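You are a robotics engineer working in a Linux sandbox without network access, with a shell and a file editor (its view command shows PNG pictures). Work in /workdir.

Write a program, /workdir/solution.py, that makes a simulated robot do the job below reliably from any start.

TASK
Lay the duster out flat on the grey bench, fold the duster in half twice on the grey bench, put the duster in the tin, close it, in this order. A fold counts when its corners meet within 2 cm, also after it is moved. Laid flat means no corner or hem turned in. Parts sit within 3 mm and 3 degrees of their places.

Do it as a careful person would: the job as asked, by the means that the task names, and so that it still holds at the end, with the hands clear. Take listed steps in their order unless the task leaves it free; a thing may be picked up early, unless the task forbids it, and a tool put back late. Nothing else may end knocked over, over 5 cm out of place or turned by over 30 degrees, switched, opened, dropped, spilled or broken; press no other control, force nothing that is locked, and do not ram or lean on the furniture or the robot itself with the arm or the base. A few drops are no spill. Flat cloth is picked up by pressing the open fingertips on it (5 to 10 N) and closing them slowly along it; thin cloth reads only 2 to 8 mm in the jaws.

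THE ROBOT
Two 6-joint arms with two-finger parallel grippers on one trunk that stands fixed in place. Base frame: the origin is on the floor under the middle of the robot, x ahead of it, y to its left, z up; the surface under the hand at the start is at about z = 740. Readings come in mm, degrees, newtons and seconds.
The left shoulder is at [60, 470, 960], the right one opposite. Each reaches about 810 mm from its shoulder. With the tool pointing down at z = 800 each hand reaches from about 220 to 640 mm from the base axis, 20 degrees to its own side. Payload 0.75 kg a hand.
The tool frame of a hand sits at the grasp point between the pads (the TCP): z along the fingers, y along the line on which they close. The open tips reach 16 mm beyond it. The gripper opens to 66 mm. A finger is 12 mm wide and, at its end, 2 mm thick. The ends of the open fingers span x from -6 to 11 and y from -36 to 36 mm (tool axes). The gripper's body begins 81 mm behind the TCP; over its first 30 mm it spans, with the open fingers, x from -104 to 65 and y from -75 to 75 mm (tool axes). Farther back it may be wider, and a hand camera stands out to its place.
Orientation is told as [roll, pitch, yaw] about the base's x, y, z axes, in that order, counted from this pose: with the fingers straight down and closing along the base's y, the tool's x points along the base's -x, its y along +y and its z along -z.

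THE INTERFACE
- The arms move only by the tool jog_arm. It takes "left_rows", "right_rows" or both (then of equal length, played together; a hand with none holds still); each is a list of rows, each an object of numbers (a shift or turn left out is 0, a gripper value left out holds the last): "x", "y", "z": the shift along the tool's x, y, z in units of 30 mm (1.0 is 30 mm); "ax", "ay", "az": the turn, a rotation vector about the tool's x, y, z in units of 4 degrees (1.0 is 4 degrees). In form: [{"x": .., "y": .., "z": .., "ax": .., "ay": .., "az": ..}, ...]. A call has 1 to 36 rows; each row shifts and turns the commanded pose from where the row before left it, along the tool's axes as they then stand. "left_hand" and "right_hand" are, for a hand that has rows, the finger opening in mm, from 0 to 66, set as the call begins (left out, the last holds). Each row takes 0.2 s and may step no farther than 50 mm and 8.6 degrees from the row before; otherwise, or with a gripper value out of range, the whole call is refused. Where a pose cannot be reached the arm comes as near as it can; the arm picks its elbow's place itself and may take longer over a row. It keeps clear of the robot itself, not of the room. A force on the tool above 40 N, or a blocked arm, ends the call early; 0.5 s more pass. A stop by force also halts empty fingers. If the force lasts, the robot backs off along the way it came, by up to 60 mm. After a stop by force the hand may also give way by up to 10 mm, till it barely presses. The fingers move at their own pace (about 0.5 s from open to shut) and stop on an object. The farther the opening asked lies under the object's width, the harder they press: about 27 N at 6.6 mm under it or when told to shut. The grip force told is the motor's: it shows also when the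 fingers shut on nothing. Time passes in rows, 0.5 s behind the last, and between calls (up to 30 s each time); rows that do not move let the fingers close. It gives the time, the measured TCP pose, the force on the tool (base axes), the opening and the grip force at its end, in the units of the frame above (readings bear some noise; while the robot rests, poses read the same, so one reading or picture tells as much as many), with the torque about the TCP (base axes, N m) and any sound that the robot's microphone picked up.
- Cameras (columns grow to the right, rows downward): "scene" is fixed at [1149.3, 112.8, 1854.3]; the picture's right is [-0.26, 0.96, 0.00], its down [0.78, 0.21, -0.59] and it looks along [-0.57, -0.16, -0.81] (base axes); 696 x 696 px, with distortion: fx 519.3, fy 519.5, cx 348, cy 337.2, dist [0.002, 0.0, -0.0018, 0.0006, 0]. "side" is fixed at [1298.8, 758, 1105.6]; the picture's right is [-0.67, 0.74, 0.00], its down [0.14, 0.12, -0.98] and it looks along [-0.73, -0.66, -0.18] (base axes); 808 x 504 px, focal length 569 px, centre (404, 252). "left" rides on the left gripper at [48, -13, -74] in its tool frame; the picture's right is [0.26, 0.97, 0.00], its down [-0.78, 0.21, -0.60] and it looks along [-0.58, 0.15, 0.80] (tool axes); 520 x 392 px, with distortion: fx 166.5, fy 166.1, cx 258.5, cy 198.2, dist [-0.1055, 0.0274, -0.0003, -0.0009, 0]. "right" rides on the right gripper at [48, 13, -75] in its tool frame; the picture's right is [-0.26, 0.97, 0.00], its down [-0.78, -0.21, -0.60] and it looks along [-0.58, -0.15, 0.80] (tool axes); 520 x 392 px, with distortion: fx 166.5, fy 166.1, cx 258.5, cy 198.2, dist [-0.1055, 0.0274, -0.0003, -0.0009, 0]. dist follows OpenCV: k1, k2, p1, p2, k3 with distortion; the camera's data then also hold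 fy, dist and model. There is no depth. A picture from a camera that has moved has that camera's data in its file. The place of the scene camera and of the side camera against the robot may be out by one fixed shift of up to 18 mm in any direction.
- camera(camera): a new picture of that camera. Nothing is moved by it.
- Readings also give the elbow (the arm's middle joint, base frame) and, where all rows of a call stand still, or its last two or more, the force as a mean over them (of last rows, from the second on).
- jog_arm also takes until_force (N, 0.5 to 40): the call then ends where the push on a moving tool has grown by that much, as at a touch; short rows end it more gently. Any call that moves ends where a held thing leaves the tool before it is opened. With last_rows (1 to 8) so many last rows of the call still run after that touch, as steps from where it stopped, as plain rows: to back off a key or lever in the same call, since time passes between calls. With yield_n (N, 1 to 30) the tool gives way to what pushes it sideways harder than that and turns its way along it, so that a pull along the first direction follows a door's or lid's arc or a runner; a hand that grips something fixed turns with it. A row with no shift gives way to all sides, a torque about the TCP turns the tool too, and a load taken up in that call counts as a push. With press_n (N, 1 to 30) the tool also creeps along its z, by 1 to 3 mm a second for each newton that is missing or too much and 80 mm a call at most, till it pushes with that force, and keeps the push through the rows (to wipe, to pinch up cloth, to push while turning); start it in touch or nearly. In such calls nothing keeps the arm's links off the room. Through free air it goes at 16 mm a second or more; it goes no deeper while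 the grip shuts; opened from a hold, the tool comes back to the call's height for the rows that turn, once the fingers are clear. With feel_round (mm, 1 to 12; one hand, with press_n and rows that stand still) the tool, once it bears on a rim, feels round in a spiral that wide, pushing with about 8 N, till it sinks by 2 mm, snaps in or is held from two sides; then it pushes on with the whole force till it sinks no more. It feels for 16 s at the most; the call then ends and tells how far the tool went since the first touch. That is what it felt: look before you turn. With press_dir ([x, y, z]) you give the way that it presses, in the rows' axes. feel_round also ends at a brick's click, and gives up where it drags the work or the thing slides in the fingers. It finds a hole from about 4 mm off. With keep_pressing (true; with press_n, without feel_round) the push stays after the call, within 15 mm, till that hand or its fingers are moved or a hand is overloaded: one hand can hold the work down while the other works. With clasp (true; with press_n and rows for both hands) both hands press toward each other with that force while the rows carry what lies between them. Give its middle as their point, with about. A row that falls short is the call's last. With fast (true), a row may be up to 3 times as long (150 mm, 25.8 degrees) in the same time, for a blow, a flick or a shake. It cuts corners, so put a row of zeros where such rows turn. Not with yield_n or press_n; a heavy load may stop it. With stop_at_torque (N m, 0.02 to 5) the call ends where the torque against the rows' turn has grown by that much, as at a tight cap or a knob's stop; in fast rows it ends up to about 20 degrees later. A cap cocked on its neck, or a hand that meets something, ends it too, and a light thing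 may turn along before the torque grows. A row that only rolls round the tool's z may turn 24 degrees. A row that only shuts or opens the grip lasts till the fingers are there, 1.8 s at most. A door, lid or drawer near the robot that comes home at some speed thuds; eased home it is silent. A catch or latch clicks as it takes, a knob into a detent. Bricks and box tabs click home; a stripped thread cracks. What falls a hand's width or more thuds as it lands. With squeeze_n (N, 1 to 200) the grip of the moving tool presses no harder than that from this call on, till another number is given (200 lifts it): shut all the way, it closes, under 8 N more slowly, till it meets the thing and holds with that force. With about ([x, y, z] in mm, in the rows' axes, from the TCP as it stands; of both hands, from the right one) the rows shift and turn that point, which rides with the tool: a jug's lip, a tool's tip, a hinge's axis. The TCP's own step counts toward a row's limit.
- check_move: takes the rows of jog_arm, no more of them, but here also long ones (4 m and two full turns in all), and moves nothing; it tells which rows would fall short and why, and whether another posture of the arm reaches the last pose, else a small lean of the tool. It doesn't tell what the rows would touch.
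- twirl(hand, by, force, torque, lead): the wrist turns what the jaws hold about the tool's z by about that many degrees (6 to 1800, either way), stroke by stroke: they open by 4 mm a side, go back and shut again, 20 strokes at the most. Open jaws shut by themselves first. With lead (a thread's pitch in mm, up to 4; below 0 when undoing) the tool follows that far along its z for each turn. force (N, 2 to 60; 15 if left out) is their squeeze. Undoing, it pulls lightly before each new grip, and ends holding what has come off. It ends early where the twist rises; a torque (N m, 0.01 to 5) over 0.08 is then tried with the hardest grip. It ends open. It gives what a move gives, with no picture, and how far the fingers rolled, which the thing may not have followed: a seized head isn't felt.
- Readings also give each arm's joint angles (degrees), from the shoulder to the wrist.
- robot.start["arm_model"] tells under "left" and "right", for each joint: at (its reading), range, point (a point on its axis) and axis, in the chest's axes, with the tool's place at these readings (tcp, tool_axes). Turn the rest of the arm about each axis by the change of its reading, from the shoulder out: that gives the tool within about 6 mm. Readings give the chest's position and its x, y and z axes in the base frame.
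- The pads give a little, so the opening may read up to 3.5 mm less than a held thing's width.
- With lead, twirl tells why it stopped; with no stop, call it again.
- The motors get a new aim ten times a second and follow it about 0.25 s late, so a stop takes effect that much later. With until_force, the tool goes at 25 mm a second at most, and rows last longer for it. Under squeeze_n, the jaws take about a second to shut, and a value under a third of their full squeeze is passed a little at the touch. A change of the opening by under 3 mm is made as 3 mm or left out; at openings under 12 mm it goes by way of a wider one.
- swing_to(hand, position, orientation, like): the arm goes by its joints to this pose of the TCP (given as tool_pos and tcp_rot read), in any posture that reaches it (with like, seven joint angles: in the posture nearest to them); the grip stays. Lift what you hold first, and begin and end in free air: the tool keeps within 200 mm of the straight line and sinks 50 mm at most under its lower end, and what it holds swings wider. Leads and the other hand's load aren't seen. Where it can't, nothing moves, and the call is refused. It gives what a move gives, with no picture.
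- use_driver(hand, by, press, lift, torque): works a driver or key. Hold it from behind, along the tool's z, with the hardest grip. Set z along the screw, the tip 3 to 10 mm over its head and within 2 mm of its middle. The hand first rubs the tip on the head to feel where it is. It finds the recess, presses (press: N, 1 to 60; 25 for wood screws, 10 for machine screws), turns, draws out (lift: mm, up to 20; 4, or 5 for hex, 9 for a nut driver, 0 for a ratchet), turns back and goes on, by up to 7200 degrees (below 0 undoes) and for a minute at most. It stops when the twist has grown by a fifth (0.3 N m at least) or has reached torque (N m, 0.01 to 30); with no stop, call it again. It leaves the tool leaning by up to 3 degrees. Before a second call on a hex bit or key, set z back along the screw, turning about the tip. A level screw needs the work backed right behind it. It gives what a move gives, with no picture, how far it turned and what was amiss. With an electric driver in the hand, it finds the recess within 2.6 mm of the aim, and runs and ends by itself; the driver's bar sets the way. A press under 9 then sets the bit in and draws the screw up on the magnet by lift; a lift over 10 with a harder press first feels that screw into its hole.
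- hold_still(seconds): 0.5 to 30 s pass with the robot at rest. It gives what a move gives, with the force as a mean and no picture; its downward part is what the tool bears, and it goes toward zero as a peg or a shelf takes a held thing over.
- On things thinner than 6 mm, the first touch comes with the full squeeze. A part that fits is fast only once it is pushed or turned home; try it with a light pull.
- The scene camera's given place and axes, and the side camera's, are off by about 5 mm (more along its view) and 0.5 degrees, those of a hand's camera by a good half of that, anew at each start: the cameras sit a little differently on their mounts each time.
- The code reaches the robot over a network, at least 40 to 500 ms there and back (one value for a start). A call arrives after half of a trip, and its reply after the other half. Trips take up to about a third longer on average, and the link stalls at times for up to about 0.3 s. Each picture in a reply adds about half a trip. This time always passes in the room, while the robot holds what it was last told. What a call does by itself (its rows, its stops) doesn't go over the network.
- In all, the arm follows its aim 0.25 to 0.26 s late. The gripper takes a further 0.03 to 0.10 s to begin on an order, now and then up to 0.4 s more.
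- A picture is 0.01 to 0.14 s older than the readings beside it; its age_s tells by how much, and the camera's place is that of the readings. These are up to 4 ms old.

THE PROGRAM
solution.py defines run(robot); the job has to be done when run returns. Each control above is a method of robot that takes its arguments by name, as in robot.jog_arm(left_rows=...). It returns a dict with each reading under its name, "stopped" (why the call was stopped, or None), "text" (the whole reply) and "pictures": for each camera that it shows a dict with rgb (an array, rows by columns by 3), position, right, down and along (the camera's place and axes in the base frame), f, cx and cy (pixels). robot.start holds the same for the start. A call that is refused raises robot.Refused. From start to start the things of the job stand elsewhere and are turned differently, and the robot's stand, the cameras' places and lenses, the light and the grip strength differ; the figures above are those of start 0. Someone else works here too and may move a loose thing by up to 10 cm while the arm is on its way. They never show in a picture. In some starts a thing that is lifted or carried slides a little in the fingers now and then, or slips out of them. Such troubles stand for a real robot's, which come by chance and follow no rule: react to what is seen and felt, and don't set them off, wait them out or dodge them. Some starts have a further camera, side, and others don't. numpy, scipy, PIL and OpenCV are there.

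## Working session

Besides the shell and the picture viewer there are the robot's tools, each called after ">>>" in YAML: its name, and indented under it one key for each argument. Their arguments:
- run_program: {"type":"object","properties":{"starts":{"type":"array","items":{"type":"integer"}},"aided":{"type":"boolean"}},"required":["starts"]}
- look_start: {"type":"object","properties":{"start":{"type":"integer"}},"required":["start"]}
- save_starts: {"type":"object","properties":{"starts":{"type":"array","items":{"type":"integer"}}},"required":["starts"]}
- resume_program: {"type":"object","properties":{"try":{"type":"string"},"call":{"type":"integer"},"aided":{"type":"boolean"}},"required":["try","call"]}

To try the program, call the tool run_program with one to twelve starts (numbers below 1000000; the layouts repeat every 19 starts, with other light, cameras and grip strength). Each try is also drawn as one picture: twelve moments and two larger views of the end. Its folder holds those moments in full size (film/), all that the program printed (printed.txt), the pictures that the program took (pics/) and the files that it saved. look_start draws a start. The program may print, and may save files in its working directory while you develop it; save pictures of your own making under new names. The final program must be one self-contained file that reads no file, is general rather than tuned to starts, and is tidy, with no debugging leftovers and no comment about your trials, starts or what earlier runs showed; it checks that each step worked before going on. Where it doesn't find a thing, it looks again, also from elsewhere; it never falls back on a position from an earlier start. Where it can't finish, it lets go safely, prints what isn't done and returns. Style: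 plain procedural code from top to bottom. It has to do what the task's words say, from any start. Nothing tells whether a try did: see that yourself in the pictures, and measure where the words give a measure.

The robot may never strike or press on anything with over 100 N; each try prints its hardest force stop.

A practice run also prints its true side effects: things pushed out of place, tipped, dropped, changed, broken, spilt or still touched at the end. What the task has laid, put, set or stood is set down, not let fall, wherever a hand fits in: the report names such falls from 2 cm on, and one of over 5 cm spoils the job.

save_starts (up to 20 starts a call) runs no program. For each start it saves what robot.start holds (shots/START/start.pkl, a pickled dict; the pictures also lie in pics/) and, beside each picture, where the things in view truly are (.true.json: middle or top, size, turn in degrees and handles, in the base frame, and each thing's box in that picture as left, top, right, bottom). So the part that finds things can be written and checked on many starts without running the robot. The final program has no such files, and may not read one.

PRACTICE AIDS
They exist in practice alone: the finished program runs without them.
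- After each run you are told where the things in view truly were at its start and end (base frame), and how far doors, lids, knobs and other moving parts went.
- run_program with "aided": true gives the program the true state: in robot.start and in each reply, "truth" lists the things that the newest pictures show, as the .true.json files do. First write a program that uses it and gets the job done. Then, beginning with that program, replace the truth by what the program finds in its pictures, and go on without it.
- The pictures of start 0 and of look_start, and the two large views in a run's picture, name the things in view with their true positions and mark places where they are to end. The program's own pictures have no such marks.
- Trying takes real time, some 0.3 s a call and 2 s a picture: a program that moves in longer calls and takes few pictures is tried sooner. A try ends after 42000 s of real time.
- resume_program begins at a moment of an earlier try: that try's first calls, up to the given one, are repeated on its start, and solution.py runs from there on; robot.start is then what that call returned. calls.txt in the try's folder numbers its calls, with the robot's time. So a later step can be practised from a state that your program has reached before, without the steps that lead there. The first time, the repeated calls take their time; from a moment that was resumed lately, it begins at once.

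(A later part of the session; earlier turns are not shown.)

```bash
cd /workdir; cat src/d_cloth.py src/e_grips.py
```

```text
# ---------------------------------------------------------------- seeing the duster

CORNER_WEIGHTS = (-0.087, -0.29, 5.4, 0.019, -1.39, -5.6)


def cloth_mask(plan, dimmest):
    """Where the plan shows the duster, out to the middle of its blurred edge, at no less than a share of its usual brightness."""
    sure = is_purple(plan)
    if not sure.any():
        return sure
    tint = plan[..., 0] + plan[..., 2] - 2 * plan[..., 1]
    edge = (cv2.dilate(sure.astype(np.uint8), np.ones((11, 11))) > 0) & (plan[..., 0] > plan[..., 1])
    return (sure | edge & (tint > 0.42 * np.median(tint[sure]))) & (plan[..., 2] > dimmest * np.median(plan[sure, 2]))


def footprint(view, low, high, height=1.5, dimmest=0.0):
    """The duster's outline as points 1 mm apart, anticlockwise, and for each how bright it is just outside:
    about 1 on bare bench, less in the shadow of a raised fold, and dark where the robot hides the hem."""
    plan = plan_view(view, low, high, height, 1.0)
    mask = cv2.morphologyEx(cloth_mask(plan, dimmest).astype(np.uint8), cv2.MORPH_CLOSE, np.ones((7, 7)))
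    mask = cv2.morphologyEx(mask, cv2.MORPH_OPEN, np.ones((3, 3)))
    contours = cv2.findContours(mask, cv2.RETR_EXTERNAL, cv2.CHAIN_APPROX_NONE)[0]
    if not contours or max(map(cv2.contourArea, contours)) < 400:
        return None, None
    points = gaussian_filter1d(low + max(contours, key=cv2.contourArea)[:, 0, ::-1], 1.0, axis=0, mode="wrap")
    run = np.r_[0, np.cumsum(np.linalg.norm(np.diff(points, axis=0), axis=1))]
    outline = np.stack([np.interp(np.arange(0, run[-1], 1.0), run, points[:, k]) for k in (0, 1)], -1)
    outward = unit(np.roll(outline, 4, 0) - np.roll(outline, -4, 0))[:, ::-1] * [-1, 1]
    beside = np.array([outline + gap * outward - low for gap in (3.0, 6.0)])
    return outline, sample(plan.max(-1), beside[..., ::-1]).min(0)


def line_through(points):
    """Middle, direction (first to last) and scatter of a row of points."""
    middle = points.mean(0)
    direction = np.linalg.svd(points - middle, full_matrices=False)[2][0]
    direction = direction * np.sign(direction @ (points[-1] - points[0]))
    return middle, direction, float(np.std((points - middle) @ across(direction)))


def crossing(first, second):
    """Where two lines meet."""
    (p, u, _), (q, v, _) = first, second
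    return p + u * ((q - p) @ across(v)) / (u @ across(v) + 1e-9)


def find_corners(outline, light, eye):
    """The outline's pointed places, best first. Merit is the log of the odds that one is a corner of the duster and
    no fold's tip: it is sharp, casts no shadow, lies far out and does not rise away from the eye."""
    count, corners = len(outline), []
    back, ahead = unit(np.roll(outline, 14, 0) - outline), unit(np.roll(outline, -14, 0) - outline)
    bend = wrap(np.degrees(np.arctan2(ahead[:, 1], ahead[:, 0]) - np.arctan2(-back[:, 1], -back[:, 0])))
    for i in np.flatnonzero(bend > 35):
        around = np.arange(i - 12, i + 13) % count
        if bend[i] < bend[around].max():
            continue
        lines = []
        for way in (1, -1):
            points, run = outline[(i + way * np.arange(5, 55)) % count], 14
            while run < 50 and line_through(points[:run + 6])[2] < 0.45 + 0.004 * run:
                run += 6
            lines.append(line_through(points[:run]))
        u, v = lines[0][1], lines[1][1]
        angle = wrap(heading(v) - heading(u))
        if not 20 < angle < 140:
            continue
        place = crossing(*lines)
        blunt = float(np.linalg.norm(outline - place, axis=1).min())
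        place, inward = place if blunt < 5 else outline[i], unit(u + v)
        cues = [max(0.0, angle - 90), min(blunt, 10.0), light[around].min(),
                norm(place - outline.mean(0)), inward @ unit(eye[:2] - place), 1.0]
        merit = float(np.dot(cues, CORNER_WEIGHTS))
        corners.append(SimpleNamespace(place=place, inward=inward, angle=angle, index=i, merit=merit))
    return sorted(corners, key=lambda corner: -corner.merit)


def area_of(outline):
    return cv2.contourArea(outline.astype(np.float32))


def tips_of(outline):
    """The four points of the outline that span the largest quadrilateral, anticlockwise."""
    hull = cv2.convexHull(outline.astype(np.float32))[:, 0].astype(float)
    hull = hull[np.argsort([heading(point - hull.mean(0)) for point in hull])]
    best = 0.0, None
    for i, first in enumerate(hull):
        for j in range(i + 2, len(hull)):
            sides = (hull - first) @ across(hull[j] - first)
            if np.ptp(sides) > best[0]:
                best = np.ptp(sides), [i, sides.argmin(), j, sides.argmax()]
    return hull[best[1]]


def sharpened(outline, tip):
    """Where the hems beside this tip of the outline would meet if its corner lay flat."""
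    index = np.linalg.norm(outline - tip, axis=1).argmin()
    place = crossing(*(line_through(outline[(index + way * np.arange(30, 70)) % len(outline)]) for way in (1, -1)))
    return place if norm(place - tip) < 27 and norm(place - outline.mean(0)) > norm(tip - outline.mean(0)) else tip


def square_through(tips):
    """(x, y, yaw) of the square that fits four points best; its corners are in the points' order."""
    middle = tips.mean(0)
    spokes = sum(complex(*(tip - middle)) * (-1j) ** k for k, tip in enumerate(tips))
    return np.r_[middle, math.degrees(np.angle(spokes)) - 45.0]


def fit_box(points, box):
    """Fits a rectangle (x, y, yaw, length along yaw, width) to outline points."""
    first, box = np.array(box, float), np.array(box, float)
    for reach in (30.0, 20.0, 12.0, 8.0, 5.0):
        normal, pull = 0.01 * np.eye(5), 0.01 * (first - box)
        for k in range(4):
            out = toward(box[2] + 90 * k)
            depth, along = (points - box[:2]) @ out - box[3 + k % 2] / 2, (points - box[:2]) @ across(out)
            near = (abs(depth) < reach) & (abs(along) < box[4 - k % 2] / 2 - 8)
            rows = np.tile(np.r_[out, 0.0, 0.5 * (k % 2 == 0), 0.5 * (k % 2)], (near.sum(), 1))
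            rows[:, 2] = -np.radians(along[near])
            weights = 1 / (1 + (3 * depth[near] / reach) ** 2)
            normal += rows.T @ (rows * weights[:, None])
            pull += rows.T @ (weights * depth[near])
        box += np.linalg.solve(normal, pull)
    return box


def box_round(outline, yaw=0.0):
    """The rectangle that fits the outline, counted from the side nearest to yaw, and how far the two stray apart."""
    middle, size, angle = cv2.minAreaRect(outline.astype(np.float32))
    quarters = round((yaw - angle) / 90)
    box = fit_box(outline, np.r_[middle, angle + 90 * quarters, size[::-1] if quarters % 2 else size])
    axes = np.array([toward(box[2]), toward(box[2] + 90)])
    local = (outline - box[:2]) @ axes.T
    corners = box[3:] / 2 * np.array([(1, 1), (1, -1), (-1, 1), (-1, -1)])
    blunt = np.linalg.norm(local[:, None] - corners, axis=2).min(0)
    return box, float(max(blunt.max(), abs((abs(local) - box[3:] / 2).max(1)).max()))


def is_sized(box, length, width, within):
    return abs(box[3] - length) < within and abs(box[4] - width) < within


def see_box(view, box, least=0.6):
    """The duster's rectangle as a hand's own camera shows it, or None where too little of its outline lies on one."""
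    reach = max(box[3:]) * 0.75 + 110
    outline, light = footprint(view, box[:2] - reach, box[:2] + reach)
    if outline is None or (light > 0.45).sum() < 100:
        return None
    found = fit_box(outline[light > 0.45], box)
    local = (outline[light > 0.45] - found[:2]) @ np.array([toward(found[2]), toward(found[2] + 90)]).T
    on_rim = np.mean(abs((abs(local) - found[3:] / 2).max(1)) < 8)
    note("box", view.name, found, found[:2] - box[:2], f"{on_rim:.2f}", quiet=True)
    return found if on_rim > least and norm(found[:2] - box[:2]) < 30 else None


def see_duster():
    """Parks the hands and gives the duster's outline and its corners. Takes note if the tin or the lid has been moved."""
    park()
    for view in survey():
        if view.name == "scene":
            notice("tin", view)
            notice("lid", view)
        outline, light = footprint(view, *bench_limits(-30.0))
        if outline is not None:
            park()
            witness(outline)
            return outline, find_corners(outline, light, view.place)
    raise Trouble("the duster is not to be seen")


# ---------------------------------------------------------------- room for the hands, and pinching cloth

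HAND_BALLS = np.array([(0, 0, -50, 36), (0, 45, -112, 36), (0, -45, -112, 36), (-76, 0, -125, 36), (-36, 0, -115, 32),
                       (40, 0, -95, 26), (0, 0, -165, 45), (0, 0, -215, 45)], float)   # tool axes from the tips, radius
DECK_X, DECK_Z = 186.0, 836.0           # the front and the top of the robot's own deck
SPAN = 56.0                             # the opening at which cloth is pinched
HOLDS = 1.2                             # the least opening that tells of cloth in the jaws
FOUR_LAYERS = (2.7, 7.0)                # the openings that tell of four layers
GENTLE = 2.2                            # the opening that holds four layers lightly and two not at all


def balls(pose):
    return pose[0] + HAND_BALLS[:, :3] @ pose[1].T


def hand_gap(a, b):
    """The room between two hands at these poses."""
    radii = HAND_BALLS[:, 3]
    return float((np.linalg.norm(balls(a)[:, None] - balls(b)[None], axis=2) - radii[:, None] - radii[None]).min())


def outside_square(thing, half, points):
    """How far points lie outside a square, seen from above."""
    offsets = np.asarray(points, float)[..., :2] - thing[:2]
    over = np.abs(np.stack([offsets @ toward(thing[2]), offsets @ toward(thing[2] + 90)], -1)) - half
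    return np.linalg.norm(np.maximum(over, 0), axis=-1)


def has_room(hand, pose, things=("lid", "tin")):
    """Whether the arm reaches the pose with the hand clear of the deck, the bench and the things."""
    centres, radii = balls(pose), HAND_BALLS[:, 3]
    room = [np.hypot(np.maximum(centres[:, 0] - DECK_X, 0), np.maximum(centres[:, 2] - DECK_Z, 0)) - radii,
            (centres[:, 2] - BENCH_Z - 10 - radii)[1:]]
    tips = pose[0] + np.outer([-33.0, 0.0, 33.0], pose[1][:, 1])
    centres, radii = np.vstack([centres, tips]), np.r_[radii, 6.0, 6.0, 6.0]
    for name, half, top in (("tin", TIN_HALF, TIN_HEIGHT), ("lid", LID_HALF, LID_TOP), ("lid", 15.0, 35.0)):
        if name in things:
            over = np.maximum(centres[:, 2] - BENCH_Z - top, 0)
            room.append(np.hypot(outside_square(S.things[name], half, centres), over) - radii - 6)
    return min(map(min, room)) > 0 and joints_for(hand, pose, 6.0) is not None


def yaw_for(hand, yaw):
    """The same yaw, counted so that the wrist can turn between any two of them."""
    return wrap(yaw + 45 * SIDE[hand]) - 45 * SIDE[hand]


def pinch_choices(hand, xy, closing):
    """The ways in which a hand can pinch at xy, its fingers closing along that heading: (cost, yaw, lean)."""
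    choices = []
    for yaw in (yaw_for(hand, closing + 90), yaw_for(hand, closing - 90)):
        for lean in (0.0, 12.0, -12.0, 24.0, -24.0, 34.0):
            pose = above(xy, 0.0), grip_axes(yaw, lean)
            if has_room(hand, pose) and has_room(hand, shifted(pose, 110 * UP)):
                choices.append((abs(lean) / 40 + abs(yaw + 45 * SIDE[hand]) / 200, yaw, lean))
    return choices


def pressing(hands, force):
    """The options that make hands press straight down."""
    way = unit(np.mean([aim_of(hand)[1].T @ -UP for hand in hands], 0))
    return dict(press_n=force, press_dir=[float(v) for v in way])


def touch_down(poses, force, grips=None, within=8.0, ways_up=None):
    """Sets the fingertips down at these poses and presses. The soft joints let them land a little too far from the
    shoulder, which is allowed for; where they still land beside, they are set down once more."""
    aims = {hand: shifted(pose, -3.0 * unit((pose[0] - S.arm[hand].points[1]) * [1, 1, 0])) for hand, pose in poses.items()}
    up = ways_up or {hand: UP for hand in poses}
    for last in (False, True):
        low = {hand: shifted(aim, 9 * up[hand]) for hand, aim in aims.items()}
        move({hand: [shifted(aim, 35 * up[hand]), low[hand]] for hand, aim in aims.items()}, 20.0, grips)
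        settle(low, 2.0, 2)
        move({hand: shifted(aim, 2 * up[hand]) for hand, aim in aims.items()}, 3.0, touching=True)
        still(aims, 6, **pressing(aims, force))
        misses = {hand: (pose_of(hand)[0] - poses[hand][0]) * [1, 1, 0] for hand in aims}
        note("landed", *misses.values(), quiet=True)
        aims = {hand: shifted(aims[hand], -0.7 * miss) for hand, miss in misses.items() if norm(miss) > within}
        if last or not aims or any(joints_for(hand, aim, 0.5) is None for hand, aim in aims.items()):
            return
        move({hand: raised(hand, 25.0) for hand in aims}, 15.0)


def level(hands, force):
    """Rolls the pressing hands, by small steps, till both fingertips bear alike, as the torque tells."""
    for _ in range(6):
        uneven = {hand: float(S.arm[hand].moment @ aim_of(hand)[1][:, 0]) for hand in hands}
        note("level", *[f"{m:.2f}" for m in uneven.values()], quiet=True)
        rows = {hand: [{"ax": float(np.clip(0.5 * moment, -0.2, 0.2))}, {}] for hand, moment in uneven.items() if abs(moment) > 0.13}
        if not rows:
            return
        take(S.robot.jog_arm(**{hand + "_rows": rows[hand] for hand in rows}, **pressing(rows, force)))


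def holds(hand):
    return HOLDS < S.arm[hand].gap < 15 and S.arm[hand].squeeze > 2.0


def gather(hands, force, hold):
    """Closes the pressing fingertips slowly along the cloth, to the opening hold, and lifts them a little."""
    for gap in (45.0, 34.0, 24.0, 15.0, 7.0):
        still(hands, 1, {hand: gap for hand in hands}, **pressing(hands, force))
    move({hand: [shifted(aim_of(hand), rise * UP) for rise in (0.3, 0.6, 16.0)] for hand in hands}, 6.0, {hand: hold for hand in hands})


def pinch(poses, force=8.0, tries=2, within=8.0):
    """Presses the open fingertips on the cloth and closes them along it. Tells whether all hands hold some."""
    empty = dict(poses)
    for _ in range(tries):
        touch_down(empty, force, {hand: SPAN for hand in empty}, within)
        level(empty, force)
        gather(empty, force, 0.0)
        note("pinch", [S.arm[hand].gap for hand in empty], quiet=all(map(holds, empty)))
        empty = {hand: pose for hand, pose in poses.items() if not holds(hand)}
        if not empty:
            return True
    return False


def let_go(hands):
    """Opens the fingers and draws them up off the cloth."""
    still(hands, 2, {hand: OPEN for hand in hands})
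    move({hand: [raised(hand, 45.0), raised(hand, 100.0)] for hand in hands}, 20.0)


def set_down(hands):
    """Lowers what the hands hold to the bench, lets go and draws them up."""
    holding = [hand for hand in hands if holds(hand) and aim_of(hand)[0][2] > BENCH_Z + 20]
    if holding:
        move({hand: within_reach(hand, (above(aim_of(hand)[0], 12.0), aim_of(hand)[1])) for hand in holding}, 16.0)
    let_go(hands)


def see_corner(view, corner):
    """The corner as a hand's own camera shows it, or None where it is not there."""
    outline, light = footprint(view, corner.place - 130, corner.place + 130)
    if outline is None:
        return None
    near = [other for other in find_corners(outline, light, view.place)
            if norm(other.place - corner.place) < 25 and light[other.index] > 0.45]
    if near:
        return min(near, key=lambda other: norm(other.place - corner.place) - 3 * other.merit).place
    nearest = outline[np.linalg.norm(outline - corner.place, axis=1).argmin()]
    return nearest if norm(nearest - corner.place) < 60 else None


def hanging_path(hand, places, yaw, middle):
    """Poses near that yaw, all turned alike, for carrying cloth through the places with the hand on its own side of y = middle."""
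    inward = math.copysign(1.0, -SIDE[hand] * toward(yaw)[1])
    ways = [(lean + 1.5 * abs(swing) + 2 * abs(roll), swing, lean, roll) for lean in (0.0, 10.0, 20.0, 30.0, 40.0)
            for swing in (0.0, 18.0, -18.0, 36.0, -36.0) for roll in (0.0, 15.0)]
    for _, swing, lean, roll in sorted(ways):
        poses = [(place, turn([0, -roll, 0]) @ grip_axes(yaw + swing, inward * lean)) for place in places]
        aside = SIDE[hand] * (balls(poses[0])[:, 1] - middle) - HAND_BALLS[:, 3]
        if aside.min() > 3 and all(has_room(hand, pose, ()) for pose in poses):
            return poses
    return None


def hanging_paths(points, y, apart, yaws):
    """For both hands, so far apart along y, the poses at the points (x, height); or None."""
    paths = {hand: hanging_path(hand, [above((x, y + SIDE[hand] * apart / 2), height) for x, height in points], yaws[hand], y)
             for hand in HANDS}
    return None if None in paths.values() else paths


def stretch(most):
    """Draws the hands apart till the cloth between them is just taut. Gives how far apart they are."""
    pulls = []
    while all(map(holds, HANDS)) and aim_of("left")[0][1] - aim_of("right")[0][1] < most:
        goals = {hand: shifted(aim_of(hand), [0.0, SIDE[hand] * 4.0, 0.0]) for hand in HANDS}
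        if move(goals, 2.0, touching=True):
            break
        pulls.append((S.arm["right"].force[1] - S.arm["left"].force[1]) / 2)
        if pulls[-1] > (min(pulls[:-1]) + 2.5 if pulls[:-1] else 8.5):
            break
    apart = pose_of("left")[0][1] - pose_of("right")[0][1] - 6.0
    note("taut", apart)
    return apart


def trail_down(paths, quick):
    """Carries hanging cloth along the paths, down to the bench. The hands pass so many poses before the last
    quickly and from rest, so that the lower hem lands pointing back and is not tucked under."""
    move({hand: path[:-1 - quick] + [path[-2 - quick]] * min(quick, 3) for hand, path in paths.items()}, 16.0)
    note("lay", quick, *tell_heights(), quiet=True)
    if quick:
        move({hand: path[-1 - quick:-1] for hand, path in paths.items()}, 140.0, fast=True)
    move({hand: path[-1] for hand, path in paths.items()}, 9.0)
```

```bash
cd /workdir; cat src/g_fold.py src/i_main.py
```

```text
# ---------------------------------------------------------------- folding

HALF = DUSTER / 2
FIRST_LAY = ((-135, 135, 0.4), (-135, 114, 0.5), (-55, 82, 0.8), (-22, 44, 1.0), (0, 11, 1.0))  # advance, height, share of tilt
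OVER_EDGE = ((-45, 145, 0.3), (-45, 70, 0.5), (30, 62, 0.8), (110, 55, 1.0))
SECOND_LAY = ((-50, 55, 1.0), (-20, 32, 1.0), (0, 11, 1.0))
LEAVE = ((-14, 23, 1.0), (30, 27, 1.0), (32, 90, 0.7))
FOLD_TILT, PACKET_TILT, SCOOP_TILT = 30.0, 40.0, 58.0
RIDGE = ((-12, 42), (-30, 52), (-40, 26), (64, 16), (22, 18))   # advance and height, from the pinch on the crease
BITES = ((2.0, 0.0, 4.0, GENTLE), (0.0, 25.0, 4.0, GENTLE),     # depth within the crease, tilt, force and opening,
         (1.0, 25.0, 9.0, 0.0), (2.0, 0.0, 9.0, 0.0))           # attempt by attempt


def lay_poses(pose, way, tilt, steps):
    """The poses with which a hand lays a hanging fold down toward the heading way; pose is upright, where it ends."""
    return [tilted((above(pose[0][:2] + advance * toward(way), height), pose[1]), way, share * tilt)
            for advance, height, share in steps]


def lay_down(paths, quick):
    """Carries the folded edge through the paths' poses and leaves it by the last three. Tells whether it was held all the way."""
    trail_down({hand: path[:-3] for hand, path in paths.items()}, quick)
    held = all(map(holds, paths))
    glance("side", quiet=True)
    move({hand: path[-3] for hand, path in paths.items()}, 7.0, {hand: 44.0 for hand in paths})
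    move({hand: path[-2:] for hand, path in paths.items()}, 12.0)
    return held


def first_fold_path(pose, start, end):
    """From a pinch on the duster's middle line: up, round to where the lay begins, down and away."""
    turning = [shifted(carried(pose, start, start + share * (end - [-135.0, 0.0, 0.0] - start)), height * UP)
               for share, height in ((0.0, 55.0), (0.2, 115.0), (0.6, 135.0))]
    turning[2] = tilted(turning[2], end[2], 0.3 * FOLD_TILT)
    return turning + lay_poses(carried(pose, start, end), end[2], FOLD_TILT, FIRST_LAY + LEAVE)


def first_fold_holds(box):
    """Poses for both hands at the ends of the duster's middle line, with where the line is and where it is to go."""
    start = np.r_[box[:2], box[2] + 180.0]
    for y in (40.0, 10.0, -20.0):
        end, choices = np.array([352.0, free_middle(y), 180.0]), {}
        for hand in HANDS:
            place = box[:2] + SIDE[hand] * (HALF - 11) * toward(box[2] + 90)
            poses = [(cost, (above(place, 0.0), grip_axes(yaw, lean))) for cost, yaw, lean in pinch_choices(hand, place, box[2])]
            choices[hand] = [(cost, pose) for cost, pose in poses
                             if all(has_room(hand, step) for step in first_fold_path(pose, start, end))]
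        pairs = [(a + b, left, right) for a, left in choices["left"] for b, right in choices["right"] if hand_gap(left, right) > 16]
        if pairs:
            return dict(zip(HANDS, min(pairs, key=lambda pair: pair[0])[1:])), start, end
    return None


def see_strip():
    """The rectangle of the duster folded once, or None where it does not lie so."""
    strip, stray = box_round(see_duster()[0])
    return strip if is_sized(strip, HALF + 5, DUSTER - 8, 16.0) and stray < 28.0 else None


def fold_once(box):
    """Lifts the flat duster by its middle line, so that it hangs double, and lays it down. Gives the strip or None."""
    poses, start, end = first_fold_holds(box)
    move({hand: shifted(poses[hand], 110 * UP) for hand in HANDS}, 40.0, {hand: OPEN for hand in HANDS})
    for hand in HANDS:
        found = see_box(look(hand), box)
        if found is None:
            return None
        poses[hand] = carried(poses[hand], box, found)
    mark("fold1")
    if not pinch(poses, 9.0, 1, 6.0):
        let_go(HANDS)
        return None
    mark("pinched")
    glance("side")
    held = lay_down({hand: [within_reach(hand, pose) for pose in first_fold_path(poses[hand], start, end)] for hand in HANDS}, 2)
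    return see_strip() if held else None


def under_edge(xy, height, into, tilt, yaw):
    """The pose of the open hand, tilted to point toward the heading into, whose lower fingertip is at xy."""
    axes = tilted((None, grip_axes(yaw)), into + 180.0, tilt)[1]
    return above(xy, height) + (OPEN / 2 + 1) * axes[:, 1] * np.sign(axes[2, 1]), axes


def second_fold_path(end):
    """The left hand's poses for letting the second fold hang beside the bench, trailing it over the left edge,
    which combs its corners straight, and leaving it at end."""
    edge = above((end[0], bench_limits()[1][1]), 0.0), grip_axes(0.0)
    return (lay_poses(edge, -90.0, PACKET_TILT, OVER_EDGE)
            + lay_poses((above(end, 0.0), grip_axes(end[2] - 90)), end[2] + 180, PACKET_TILT, SECOND_LAY + LEAVE))


def packet_place():
    """Where the left hand can lay the second fold so that the right can take it up: (x, y, heading from fold to hems)."""
    nearest = max(295.0, bench_limits()[0][0] + 72)
    for dx, y, into in itertools.product((0.0, -15.0, 15.0), (135.0, 150.0, 115.0, 175.0), (98.0, 90.0, 108.0)):
        end = np.array([nearest + dx, y, into])
        taking = [under_edge(end[:2] + depth * toward(into), 0.0, into, SCOOP_TILT, into - 90) for depth in (-65.0, 20.0)]
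        if all(has_room("left", pose, ()) for pose in second_fold_path(end)) and all(has_room("right", pose) for pose in taking):
            return end
    raise OutOfReach("there is no room for the second fold")


def outline_at_hand(view, height):
    """The duster's outline, where nothing hides it, as seen from the hand's fingertips: (ahead, to the left)."""
    middle, ahead = (view.tcp + view.tool @ TIP)[:2], unit(-view.tool[:2, 0])
    outline, light = footprint(view, middle - 160, middle + 160, height)
    return np.zeros((0, 2)) if outline is None else (outline[light > 0.45] - middle) @ np.array([ahead, across(ahead)]).T


def halves_match(view):
    """Whether the strip's two ends lie like mirror images on either side of the jaws."""
    local = outline_at_hand(view, 3.0)
    ends = [local[(abs(local[:, 0] + 18) < 28) & (side * local[:, 1] > 45)] for side in (1, -1)]
    if min(map(len, ends)) < 25:
        return False
    left, right = (np.polyval(np.polyfit(*end.T, 1), [-50.0, 50.0]) for end in ends)
    note("uneven", left + right, left - right)
    return abs(left + right).max() < 22 and abs(np.diff(left - right)[0]) < 45


def depth_on_crease(view):
    """How far within the crease the fingertips stand, or None where it does not show."""
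    local = outline_at_hand(view, 1.5)
    edge = local[(abs(local[:, 0]) < 16) & (abs(local[:, 1]) < 50), 0]
    return -float(np.median(edge)) if len(edge) > 20 else None


def pinch_crease(strip, depth, tilt, force, hold):
    """Pinches the strip in the middle of its crease. Both layers move together only if the fingertips straddle
    its very edge; they land from within, in case it stands up. Gives the upright pose at the pinch, or None."""
    hand = "left"
    move({hand: (above(strip[:2] - 30 * toward(strip[2]), 120.0), grip_axes(strip[2]))}, 40.0, {hand: OPEN})
    strip = see_box(look(hand), strip)
    if strip is None or not is_sized(strip, HALF - 3, DUSTER - 6, 12.0):
        return None
    mark("ridge")
    inward = np.r_[toward(strip[2]), 0.0]
    pose = above(strip, 0.0) - (strip[3] / 2 - depth) * inward, grip_axes(strip[2])
    aim = tilted(shifted(pose, tilt / 12 * UP), strip[2], tilt)
    for _ in range(4):
        touch_down({hand: aim}, 8.0, {hand: SPAN}, 5.0, {hand: 0.3 * inward + UP})
        level([hand], 8.0)
        still([hand], 3, **pressing([hand], force))
        found = depth_on_crease(look(hand))
        note("depth", found)
        if found is None or abs(found - depth) < 2.0:
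            break
        aim = shifted(aim, 0.8 * (depth - found) * inward)
        move({hand: raised(hand, 25.0)}, 15.0)
    gather([hand], force, hold)
    shot("bitten")
    return pose if holds(hand) else None


def grip_ridge(strip, bite):
    """Lifts and draws the strip by its crease till a ridge stands right across its middle. The jaws then slide along
    the ridge, so that it cannot topple, crease its far end and shut on its middle. Tells whether they hold all its layers evenly."""
    hand, pose = "left", pinch_crease(strip, *bite)
    if pose is None:
        return False
    inward = unit(-pose[1][:2, 0])
    path = [shifted(pose, np.r_[advance * inward, height]) for advance, height in RIDGE]
    move({hand: [(place, aim_of(hand)[1]) for place, _ in path[:-2]]}, 10.0)
    shot("drawn")
    for station, hold in zip(path[-2:], (0.0, GENTLE)):
        if not holds(hand):
            return False
        still([hand], 2, {hand: 36.0})
        move({hand: station}, 12.0)
        settle({hand: station})
        still([hand], 3, {hand: hold})
        shot("nipped")
    return FOUR_LAYERS[0] < S.arm[hand].gap < FOUR_LAYERS[1] and halves_match(look(hand))


def straighten_strip():
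    """Draws the two ends of the crease apart. Gives the strip or None."""
    tips = tips_of(see_duster()[0])
    ends = tips[np.argsort(tips[:, 0])[:2]] + [7.0, 0.0]
    middle = np.array([max(ends[:, 0].mean(), 325.0), ends[:, 1].mean()])
    goals = middle + np.outer([1.0, -1.0], (HALF + 3) * unit(ends[0] - ends[1]))
    return see_strip() if pull_apart(ends, goals, 18.0, 0.2) else None


def look_down(hand, xy, yaw):
    """A picture from the hand's camera, taken from straight over xy."""
    pose = within_reach(hand, (above(xy + 22 * toward(yaw), 160.0), grip_axes(yaw)))
    move({hand: [raised(hand, max(0.0, BENCH_Z + 100 - aim_of(hand)[0][2])), pose]}, 35.0, {hand: OPEN})
    return look(hand)


def is_packet(outline):
    """Whether the outline, seen from above, is that of the duster folded twice: a full square of half its side.
    Corners that miss each other add half of that to its sides."""
    sides = np.array(cv2.minAreaRect(outline.astype(np.float32))[1])
    note("packet", sides, f"{area_of(outline) / np.prod(sides):.2f}")
    return sides.min() > 116 and 2 * norm(np.maximum(sides - HALF, 0)) < 18 and area_of(outline) > 0.92 * np.prod(sides)


def see_packet(into):
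    """The rectangle of the duster folded twice, or None where it does not lie so."""
    middle = see_duster()[0].mean(0)
    outline = footprint(look_down("left", middle, into - 90), middle - 200, middle + 200, 3.0)[0]
    return box_round(outline, into)[0] if outline is not None and is_packet(outline) else None


def fold_again(strip):
    """Takes the strip by a ridge across its middle and lays it down doubled. Gives the packet or None."""
    hand = "left"
    for attempt, bite in enumerate(BITES):
        strip = straighten_strip() if attempt else strip
        if strip is None:
            break
        clear_lid()
        end = packet_place()
        if grip_ridge(strip, bite):
            mark("fold2")
            move({hand: raised(hand, 125.0)}, 16.0, {hand: 0.0})
            return see_packet(end[2]) if holds(hand) and lay_down({hand: second_fold_path(end)}, 0) else None
        let_go([hand])
    return None


# ---------------------------------------------------------------- into the tin

OVER_RIM = ((-50, 160, 0.3), (-140, 155, 0.5), (-140, 128, 0.7), (-90, 112, 0.8), (-45, 75, 1.0), (-15, 45, 1.0),
            (0, 28, 1.0), (0, 30, 1.0), (22, 48, 1.0), (25, 110, 0.8))
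TIN_TILT = 35.0


def way_in(packet):
    """The heading along which the right hand slides under the packet; leaning the other way, it would meet the deck."""
    return max(packet[2], 90.0)


def pin_pose(packet):
    """A pose in which the left hand's fingertips hold the packet down and leave room for the right hand."""
    into = way_in(packet)
    scooping = under_edge(packet[:2] - (packet[3] / 2 - 30) * toward(into), 0.0, into, SCOOP_TILT, into - 90)
    for tilt, way, yaw in itertools.product((18.0, 10.0, 0.0), (0.0, -40.0, -70.0), (-90.0, -120.0, -60.0)):
        pose = tilted((above(packet[:2] + 30 * toward(into), 0.0), grip_axes(into + yaw)), into + way, tilt)
        if hand_gap(pose, scooping) > 0 and all(has_room("left", shifted(pose, rise * UP)) for rise in (-10.0, 70.0)):
            return pose
    raise OutOfReach("the left hand cannot pin the packet")


def scoop(packet):
    """The left hand pins the packet while the right slides a finger under its folded edge and shuts.
    Tells whether the right hand holds it."""
    into, inward, pin = way_in(packet), toward(way_in(packet)), pin_pose(packet)
    lookout = under_edge(packet[:2] - (packet[3] / 2 + 40) * inward, 70.0, into, 45.0, into - 90)
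    move({"left": shifted(pin, 70 * UP), "right": within_reach("right", lookout)}, 40.0, {"left": 0.0, "right": OPEN})
    packet = see_box(look("right"), packet)
    if packet is None:
        return False
    edge = packet[:2] - packet[3] / 2 * toward(packet[2])
    touch_down({"left": pin}, 4.0)
    still(["left"], 2, keep_pressing=True, **pressing(["left"], 4.0))
    touch_down({"right": under_edge(edge - 15 * inward, 0.0, into, SCOOP_TILT, into - 90)}, 2.0)
    move({"right": shifted(aim_of("right"), np.r_[45 * inward, 0.0])}, 5.0, touching=True, **pressing(["right"], 2.0))
    still(["right"], 3, {"right": 0.0})
    note("taken", S.arm["right"].gap, *tell_corners("side"))
    move({"left": [raised("left", 70.0), parked("left")]}, 30.0, {"left": 0.0})
    if not holds("right"):
        still(["right"], 3, {"right": OPEN})
        move({"right": shifted(aim_of("right"), np.r_[-45 * inward, 25.0])}, 10.0)
    return holds("right")


def lift_packet(packet):
    """Scoops the packet up, looking again where that fails, and lets it hang. Tells whether the right hand holds it."""
    for _ in range(3):
        into = way_in(packet)
        if scoop(packet):
            grip = above(aim_of("right")[0], 0.0), grip_axes(into - 90)
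            move({"right": within_reach("right", lay_poses(grip, into + 180, TIN_TILT, [(70, 140, 1.0)])[0])}, 14.0)
            return holds("right")
        packet = see_packet(into)
        if packet is None:
            break
    return False


def tin_path():
    """The right hand's poses for trailing the packet over the tin's rim and leaving it inside."""
    tin = S.things["tin"]
    for into in sorted(tin[2] + 90.0 * np.arange(4), key=lambda into: abs(wrap(into - 105.0))):
        path = lay_poses((above(tin[:2] - 22 * toward(into), 0.0), grip_axes(into - 90)), into + 180, TIN_TILT, OVER_RIM)
        if all(has_room("right", pose, ()) for pose in path):
            return path
    raise Trouble("the right hand cannot reach into the tin")


def lies_in_tin():
    """Looks into the tin from above. Tells whether the packet, which the walls mirror dimly, lies on its floor, still square."""
    view = look_down("right", S.things["tin"][:2], heading(-aim_of("right")[1][:, 0]))
    S.things["tin"] = tin = fit_thing("tin", S.things["tin"], view, loose=True)[0]
    outline = footprint(view, tin[:2] - 200, tin[:2] + 200, TIN_FLOOR + 4, dimmest=0.62)[0]
    if outline is None:
        return False
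    witness(outline)
    return is_packet(outline) and outside_square(tin, TIN_INSIDE + 5, outline).max() == 0


def put_in_tin(packet):
    """Carries the folded duster into the tin. Tells whether it lies there as it should."""
    locate("tin")
    if not lift_packet(packet):
        return False
    mark("carry")
    for _ in range(4):
        move({"right": tin_path()[0]}, 18.0)
        if see_closely("right", "tin") is not None:
            break
        move({"right": parked("right")}, 18.0)
        locate("tin")
    mark("over")
    return holds("right") and lay_down({"right": tin_path()[1:]}, 0) and lies_in_tin()


# ---------------------------------------------------------------- the job

def pack_duster():
    """Lays the duster flat, folds it twice and puts it in the tin; begins again where a step has gone wrong."""
    while S.reply["time"] < PATIENCE:
        park()
        locate("tin")
        locate("lid")
        clear_lid()
        square = lay_flat()
        mark("flat")
        try:
            strip = fold_once(square)
            mark("strip")
            packet = None if strip is None else fold_again(strip)
            mark("packet")
            if packet is not None and put_in_tin(packet):
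                return
        except OutOfReach as reason:
            note(reason)
        set_down(HANDS)
    raise Trouble("the duster is not folded and in the tin")


def run(robot):
    begin(robot)
    left_to_do = "lay the duster flat, fold it twice, put it in the tin, close the tin"
    try:
        if not calibrate():
            park()
            calibrate()
        mark("cal")
        pack_duster()
        left_to_do = "close the tin"
        close_tin()
        park()
    except (Trouble, robot.Refused) as reason:
        print(f"Stopped: {reason}. Not done: {left_to_do}.")
        set_down(HANDS)
```

```bash
cd /workdir; cat src/h_lid.py; cat dev/hooks.py dev/full.py dev/build.sh; cat dev/t50.py dev/t61.py dev/sees.py
```

```text
# ---------------------------------------------------------------- the lid

KNOB_HOLD = 14.0                        # the fingertips' height over the lid's underside when they hold its knob
SEATED = 39.5                           # how much higher the lid lies on the tin than on the bench


def holds_knob(hand):
    return 20 < S.arm[hand].gap < 36


def knob_hold(hand, goal, lift, goal_lift):
    """A pose on the lid's knob from which the hand can carry the lid to the goal, and by how much it is then turned."""
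    lid, choices = S.things["lid"], []
    for lean in (0.0, 10.0, 20.0, 30.0):
        for yaw in lid[2] + 90.0 * np.arange(4):
            pose = above(lid, KNOB_HOLD + lift), grip_axes(yaw, lean)
            for spin in wrap(goal[2] - lid[2], 90.0) + np.array([0.0, 90.0, -90.0]):
                end = shifted(carried(pose, lid, np.r_[goal[:2], lid[2] + spin]), (goal_lift - lift) * UP)
                if all(has_room(hand, shifted(p, rise * UP), ()) for p in (pose, end) for rise in (0.0, 75.0)):
                    awkward = abs(wrap(yaw + 25 * SIDE[hand])) + abs(wrap(yaw + spin + 25 * SIDE[hand]))
                    choices.append((awkward + abs(spin), pose, spin))
        if choices:
            return min(choices, key=lambda choice: choice[0])[1:]
    return None


def pick_lid(hand, goal, lift=0.0, goal_lift=0.0):
    """Grips the lid's knob. Gives the hand's pose, the lid's (x, y, yaw) and its turn on the way to the goal, or None."""
    for rise in (75.0, 45.0):
        hold = knob_hold(hand, goal, lift, goal_lift)
        if hold is None:
            return None
        clear = raised(hand, max(0.0, hold[0][0][2] + rise - aim_of(hand)[0][2]))
        move({hand: [clear, shifted(hold[0], rise * UP)]}, 40.0, {hand: OPEN})
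    hold = None if see_closely(hand, "lid", lift) is None else knob_hold(hand, goal, lift, goal_lift)
    if hold is None or move({hand: [shifted(hold[0], 28 * UP), hold[0]]}, 10.0):
        return None
    settle({hand: hold[0]}, 1.5, 2)
    still([hand], 2, {hand: 0.0})
    if not holds_knob(hand):
        return None
    pose, lid = pose_of(hand), S.things["lid"]
    closing = unit(pose[1][:2, 1])
    lid[:2] += closing * ((pose[0][:2] - lid[:2]) @ closing)
    return pose, lid.copy(), hold[1]


def put_down(hand, pose):
    """Carries the lid across to over this pose of the hand, lowers it to the bench and lets go."""
    if holds_knob(hand):
        move({hand: [(np.r_[pose[0][:2], aim_of(hand)[0][2]], pose[1]), shifted(pose, 6 * UP)]}, 25.0)
        move({hand: shifted(pose, -1.5 * UP)}, 3.0)
    let_go([hand])


def move_lid(hand, goal, lift=0.0):
    """Carries the lid, low over the bench, to a place on it. Tells whether it then lies there."""
    hold = pick_lid(hand, goal, lift)
    if hold:
        pose, lid, spin = hold
        move({hand: shifted(pose, 18 * UP)}, 25.0)
        put_down(hand, shifted(carried(pose, lid, np.r_[goal[:2], lid[2] + spin]), -lift * UP))
    else:
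        let_go([hand])
    park()
    locate("lid")
    note("lid moved", bool(hold), S.things["lid"][:2] - goal[:2])
    return norm((S.things["lid"] - goal)[:2]) < 25


def clear_lid():
    """Sets the lid aside, ahead and to the left, if it lies where the duster is to be spread or trailed."""
    for _ in range(5):
        if (square_corners(S.things["lid"], LID_HALF) > [400.0, 295.0]).all():
            return
        move_lid("left", np.array([520.0, min(425.0, bench_limits(95.0)[1][1]), 0.0]))
    raise Trouble("the lid could not be set aside")


def passing_place():
    """A place beside the tin where both hands reach the lid."""
    return np.array([340.0, max(10.0, square_corners(S.things["tin"], TIN_HALF)[:, 1].max() + 140), S.things["tin"][2]])


def set_lid(hand, hold):
    """Carries the lid to just over the tin, sees how it hangs in the jaws and lowers it in line with the tin.
    Tells whether it was still held there."""
    (pose, lid, spin), tin = hold, S.things["tin"]
    goal = S.things["lid"] = np.r_[tin[:2], lid[2] + spin + wrap(tin[2] - lid[2] - spin, 90.0)]
    hover = shifted(carried(pose, lid, goal), (SEATED + 12) * UP)
    move({hand: [shifted(pose, 15 * UP), shifted(pose, (SEATED + 22) * UP), shifted(hover, 10 * UP), hover]}, 25.0)
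    heights = see_closely(hand, "lid", SEATED + 12) if holds_knob(hand) else None
    if heights is None:
        return False
    end = shifted(carried(pose_of(hand), S.things["lid"], goal), -(12 + heights.mean()) * UP)
    settle({hand: shifted(end, 10 * UP)}, 0.7, 3)
    move({hand: shifted(end, 1 * UP)}, 3.0, touching=True)
    note("low", pose_of(hand)[0] - end[0])
    still([hand], 5, **pressing([hand], 4.0))
    note("down", pose_of(hand)[0] - end[0], S.arm[hand].gap)
    return True


def put_lid_on():
    """Measures the tin from where the hand will let go of the lid, then fetches the lid and sets it on.
    Tells whether it is seated: level with the rim and no higher than it should be."""
    hand, lid, tin = "right", S.things["lid"], S.things["tin"]
    pose, spin = knob_hold(hand, tin, 0.0, SEATED)
    lookout = shifted(carried(pose, lid, np.r_[tin[:2], lid[2] + spin]), (SEATED + 45) * UP)
    move({hand: [shifted(lookout, 30 * UP), lookout]}, 30.0, {hand: OPEN})
    rim = see_closely(hand, "tin")
    hold = None if rim is None else pick_lid(hand, S.things["tin"], 0.0, SEATED)
    tin = S.things["tin"]
    found, agree, _ = fit_thing("tin", tin, look("scene"))
    note("tin again", found - tin, agree)
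    if not hold or agree < 8 or norm((found - tin)[:2]) > 12:
        let_go([hand])
        return False
    if not set_lid(hand, hold):
        put_down(hand, hold[0])
        return False
    still([hand], 2, {hand: OPEN})
    move({hand: [raised(hand, 45.0), lookout]}, 20.0)
    S.things["lid"] = tin.copy()
    top = see_closely(hand, "lid", SEATED)
    note("free", lid_on_tin(), rim, top)
    return top is not None and (top - rim).max() < 2.8


def close_tin():
    """Passes the lid from the left hand to the right and sets it on the tin; takes it off again if it does not sit."""
    for _ in range(12):
        park()
        locate("lid")
        mark("lid")
        if norm((S.things["lid"] - S.things["tin"])[:2]) < 130:
            locate("lid", SEATED)
            move_lid("right", passing_place(), SEATED + 3)
            continue
        locate("tin")
        if S.things["lid"][1] > passing_place()[1] + 40 or knob_hold("right", S.things["tin"], 0.0, SEATED) is None:
            move_lid("left", passing_place())
        elif put_lid_on():
            return
    raise Trouble("the lid does not sit on the tin")


# ================================================================ development hooks
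import pickle, copy, traceback, base64, zlib, time as _time
np.set_printoptions(precision=1, suppress=True, linewidth=250)
LOG = []
class Spy:
    def __init__(self, robot):
        self.robot, self.start, self.Refused = robot, robot.start, robot.Refused
        self.n = CALL0
        self.truth = {t['name']: t for t in robot.start.get('truth') or []}
    def __getattr__(self, name):
        def call(**kw):
            if getattr(S, 'reply', {}).get('time', 0) > LIMIT: raise SystemError('time limit')
            r = getattr(self.robot, name)(**kw); self.n += 1
            self.truth.update({t['name']: t for t in r.get('truth') or []})
            e = {k: v for k, v in r.items() if k not in ('pictures',)}
            e['pictures'] = {c: {k: v for k, v in p.items() if k != 'rgb'} for c, p in (r.get('pictures') or {}).items()}
            LOG.append(('call', self.n, name, kw, e))
            return r
        return call
CALL0 = 0
VERBOSE = True
LIMIT = 1e9
def state():
    return copy.deepcopy({k: v for k, v in vars(S).items() if k not in ('robot', 'reply', 'views', 'scene')})
def mark(tag):
    LOG.append(('mark', S.robot.n, tag, state(), copy.deepcopy(S.robot.truth)))
def say(*a):
    line = ' '.join([f'[{S.robot.n} {S.reply["time"]:.0f}s]'] + [f'{x:.1f}' if isinstance(x, float) else str(x) for x in a]); LOG.append(('say', S.robot.n, line))
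    if VERBOSE: print(line)
def true_corners():
    return np.array(S.robot.truth['duster']['own_corners'])
def dev_run(robot, body):
    t0 = _time.time(); spy = Spy(robot)
    try:
        body(spy)
    except Exception:
        print(traceback.format_exc()[-500:] if 'time limit' not in traceback.format_exc()[-40:] else 'time limit')
    finally:
        try: mark('end')
        except Exception: pass
        pickle.dump(LOG, open('log.pkl', 'wb')); print('wall', round(_time.time() - t0))
def restore(robot, blob):
    vars(S).update(pickle.loads(zlib.decompress(base64.b64decode(blob)))); S.robot = robot; S.reply = robot.start
def gauge():
    T = S.robot.truth; d = lambda n, k: np.r_[S.things[n][:2] - T[k]['centre'][:2], wrap(S.things[n][2] - T[k]['yaw'], 90)]
    return d('lid', 'blue lid'), d('tin', 'tin')
def note(*a, quiet=False):
    LOG.append(('note', S.robot.n, tuple(str(x) if isinstance(x, Exception) else x for x in a)))
    if not quiet: say(*a)
def glance(*cams):
    for c in cams:
        try: S.robot.camera(camera=c)
        except S.robot.Refused: pass
def layout(robot):
    T = {t['name']: t for t in robot.start['truth']}
    return int(np.linalg.norm(np.array(TINS) - T['tin']['centre'][:2], axis=1).argmin())
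TINS = [[499, -421], [355, -218], [409, -307], [430, -221], [465, -358], [511, -316], [470, -388], [400, -286], [366, -282], [374, -369], [398, -328], [408, -233], [406, -460], [281, -322], [475, -399], [433, -280], [391, -371], [430, -285], [519, -394]]
def lid_on_tin():
    T = S.robot.truth; l, t = T['blue lid'], T['tin']
    return np.r_[np.array(l['centre']) - t['centre'], wrap(l['yaw'] - t['yaw'], 90), l['tilt']]
def rect_of(outline):
    (cx, cy), (w, h), a = cv2.minAreaRect(outline.astype(np.float32)); 
    while abs(a) > 45: a, w, h = a - math.copysign(90, a), h, w
    return np.array([cx, cy]), np.array([w, h]), a
def glance(*cams, quiet=False):
    for c in cams:
        try: S.robot.camera(camera=c)
        except S.robot.Refused: pass
def spread_of():
    C = true_corners(); D = np.linalg.norm(C[:, None] - C[None], axis=2)
    return np.sort(D[np.triu_indices(4, 1)]).round().astype(int)
def tell_corners(cam=None):
    if cam: glance(cam)
    return (spread_of(),) if 'duster' in S.robot.truth else ()
def witness(outline):
    box, stray = box_round(outline); mark('see'); D = S.robot.truth.get('duster')
    say('SEE', box[3:].round().astype(int), f'stray {stray:.0f} area {cv2.contourArea(outline.astype(np.float32)) / 240**2:.2f}', *((f"| open {D['lies_open']}", spread_of(), f"top {D['top_z'] - 740:.0f}") if D else ()))
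def confess(pair):
    if 'duster' in S.robot.truth:
        C = true_corners(); D = {h: np.linalg.norm(C[:, :2] - g.corner.place, axis=1) for h, g in pair[1].items()}
        say('pair', pair[0], *[f'{h[0]} c{d.argmin()}/{d.min():.0f}' for h, d in D.items()])
_gauge, _lid_on_tin = gauge, lid_on_tin
def gauge(): return _gauge() if 'tin' in S.robot.truth else (None, None)
def lid_on_tin(): return _lid_on_tin() if 'tin' in S.robot.truth else None
job = run
def tell_heights():
    glance('side', 'scene')
    return (np.sort(true_corners()[:, 2] - 740).round().astype(int),) if 'duster' in S.robot.truth else ()
def shot(tag, hand='left'):
    glance(hand, 'side'); D = S.robot.truth.get('duster')
    note('shot', tag, pose_of(hand)[0] - [0, 0, 740], 'gap', S.arm[hand].gap, 'grip', S.arm[hand].squeeze, 'F', S.arm[hand].force[2], *((spread_of(), 'top', D['top_z'] - 740) if D else ()))
VERBOSE = False
LIMIT = 1100
def run(robot): dev_run(robot, job)
#!/bin/bash
cd /workdir; cat src/*.py dev/hooks.py "$@" > solution.py; python3 -m py_compile solution.py && rm -rf __pycache__ && echo BUILD OK
import pickle,glob,re,sys
import numpy as np
tot=[0,0]; 
for r in sys.argv[1:]:
  for d in sorted(glob.glob(f'/workdir/runs/{r}*'),key=lambda d:int(d.split('start')[-1])):
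    try: log=pickle.load(open(d+'/log.pkl','rb'))
    except Exception: continue
    s=''; flat=True; T=None
    for e in log:
        if e[0]=='mark':
            T=e[4].get('duster') if e[4] else None
            if e[2]=='flat': s+=' FLAT'; flat=False
        if e[0]!='say': continue
        if ' pair ' in e[2]:
            if not flat: s+='\n      '
            flat=True; s+=' |'+('n' if 'pair 0.0' in e[2] else 'f')
        m=re.search(r'(\d+)s\] SEE \[\s*(\d+)\s+(\d+)\] stray (\d+) area ([\d.]+)',e[2])
        if m and flat:
            a=float(m[5]); s+=f' {int(a*100)}'+(f'/{m[4]}' if a>0.9 else '')
    print(d[-11:],s)
exec(open('/workdir/dev/lib.py').read())
L=[]
for a in sys.argv[2:]:
    run,k=a.split(':'); log=load_run(run); m=[e for e in log if e[0]=='mark' and e[2]=='flat'][int(k)]; use(m)
    C=np.array(m[4]['duster']['own_corners']); c=C.mean(0)[:2]
    es=[[e for e in log if e[0]=='call' and e[1]<=m[1] and e[2]=='camera' and e[3]['camera']=='scene'][-1]]+[e for e in log if e[0]=='call' and e[1]>m[1] and e[2]=='camera'][:2]
    for e in es:
        v=view_of(e); low=c-170; im=u8(plan_view(v,low,low+340,1.5,1.0)*1.2)
        o=footprint(v,low,low+340)[0]; b,s=box_round(o)
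        for p in C: cv2.circle(im,tuple(int(x) for x in (p[:2]-low)[::-1]),2,(255,255,0),-1)
        L.append(label(im,f'{a} {v.name} {b[3:].round()} {s:.0f}'))
sheet(L,int(sys.argv[1]))
# usage: sees.py cols run[:first:last] ...   plan views round the duster at every look
exec(open('dev/lib.py').read())
L=[]; cols=int(sys.argv[1]); W=1500//cols
for spec in sys.argv[2:]:
    run,a,b=(spec.split(':')+['0','99999'])[:3] if ':' not in spec else spec.split(':'); log=load_run(run); prev=''
    for e in log:
        if e[0]=='say' and ('pair' in e[2] or 'smooth' in e[2] or 'drag' in e[2]): prev=' '.join(e[2].split()[2:]).replace('pair ','').replace('.0 ',' ')[:24]
        if e[0]=='mark' and e[2] in('see',) and int(a)<=e[1]<=int(b):
            use(e); c=[x for x in log if x[0]=='call' and x[1]<=e[1] and 'scene' in x[4]['pictures']][-1]; v=view_of(c); st=340/W
            o=footprint(v,*bench_limits(-30.))[0]
            if o is None: continue
            lo=(o.min(0)+o.max(0))/2-170
            im=label(label(u8(plan_view(v,lo,lo+339.9,1.5,st)),f'{run[4:]} {e[1]}'),prev,W-5); prev=''
            if e[4]:
              off=S.things['tin'][:2]-e[4]['tin']['centre'][:2]
              for k,p in enumerate(np.array(e[4]['duster']['own_corners'])):
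                q=((p[:2]+off-lo)[::-1]/st).astype(int); cv2.circle(im,tuple(map(int,q)),2,(255,0,0),1); cv2.putText(im,f'{k}'+(f':{p[2]-740:.0f}' if p[2]>744 else ''),(int(q[0])+4,int(q[1])),0,0.4,(0,90,0),1)
            L.append(im)
sheet(L,cols)
```

```bash
cd /workdir; python3 dev/t50.py 057
```

```text
57_start210  37 |f 32 |n 28 |n 31 |f 33 |f 33 46 |f 49 |n 47 |n 84 87 94/14 96/17 99/17 98/18 99/17 |n 73 |n 60 |f 68 |n 73 |n 45 |f 53 |n 53 |n 53 |n 53 35 |n 38 |f 40 |n 41 |n
57_start212  45 |f 44 |f 52 |n 63 |f 69 73 77 84 84 90 84 89 |n 71 91/21 100/10 100/11 101/11 |f 74 87 88 97/6 98/7 97/7 |n 79 96/12 99/7 FLAT
57_start213  37 |f 54 |n 66 88 92/41 89 96/33 92/24 95/30 |f 68 66 90 87 92/44 90 94/37 91/27 |f 73 86 94/33 89 94/34 |n 95/40 90 96/30 |f 71 81 89 85 90 |n 75 90 94/34 91/21
57_start214  37 |f 37 |f 31 |n 63 |n 70 97/11 96/8 97/9 |f 85 100/7 FLAT
       |n 25 |f 50 |f 61 59 77 78 80 78 82 |n 75 88 99/10 99/12 99/7 FLAT
57_start215  34 |f 34 |f 88 97/19 98/20 101/18 101/18 101/18 |f 92/17 96/17 99/18 100/17 101/19 |f 89 99/17 100/18 101/18 101/18 |f 80 90 99/19 99/18 99/18 |f 76 92/18 91/24 93/17 |f 80 83 88 92/19 92/21 91/17 |n 62 |n
57_start216  44 |f 56 60 93/11 91/11 94/16 |n 88 94/22 98/13 98/8 FLAT
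       |n 39 |f 33 |f 33 |n 45 |f 41 |n 36 |f 36 |n 35 |n 35 38 |f 40 |n 45 |n 40 |f 67 |n
57_start217  40 |f 45 |f 36 |n 35 |f 66 74 67 72 |n 70 |f 69 |n 81 91/31 93/30 95/35 95/23 92/28 |n 73 72 86 87 88 |f 68 74 73 66 |n 87
57_start219  40 |n 43 |n 47 |f 46 |f 79 85 91/19 97/28 95/21 98/27 |n 93/23 99/25 100/16 100/15 |f 84 89 102/12 102/12 101/11 |n 68 68 96/8 99/8 99/9 100/10 |f 80 96/10 100/9 FLAT
57_start220  40 |f 75 |n 95/11 98/8 99/5 FLAT FLAT
57_start223  33 |n 52 |f 64 77 72 83 77 82 |n 86 101/6 FLAT
       |n 50 |f 40 |n 77 |f 65 |n 88 91/18 98/13 98/12 98/12 |n
57_start227  34 |f 69 |n 55 |f 51 |n 60 |n 31 |n 32 |f 32 |f 38 |n 44 |f 50 |n 57 65 76 80 83 79 82 |f 69 |n 93/19 100/11 101/10 FLAT
57_start228  37 |f 56 94/9 101/6 FLAT
       |f 39 |n 62 |f 70 |n 74 76 102/4 FLAT FLAT
```

```bash
cd /workdir; python3 dev/sees.py 7 057_start215 && python3 -c "
from PIL import Image; print(Image.open('pics/m.png').size)"
```

```text
(1498, 1070)
```

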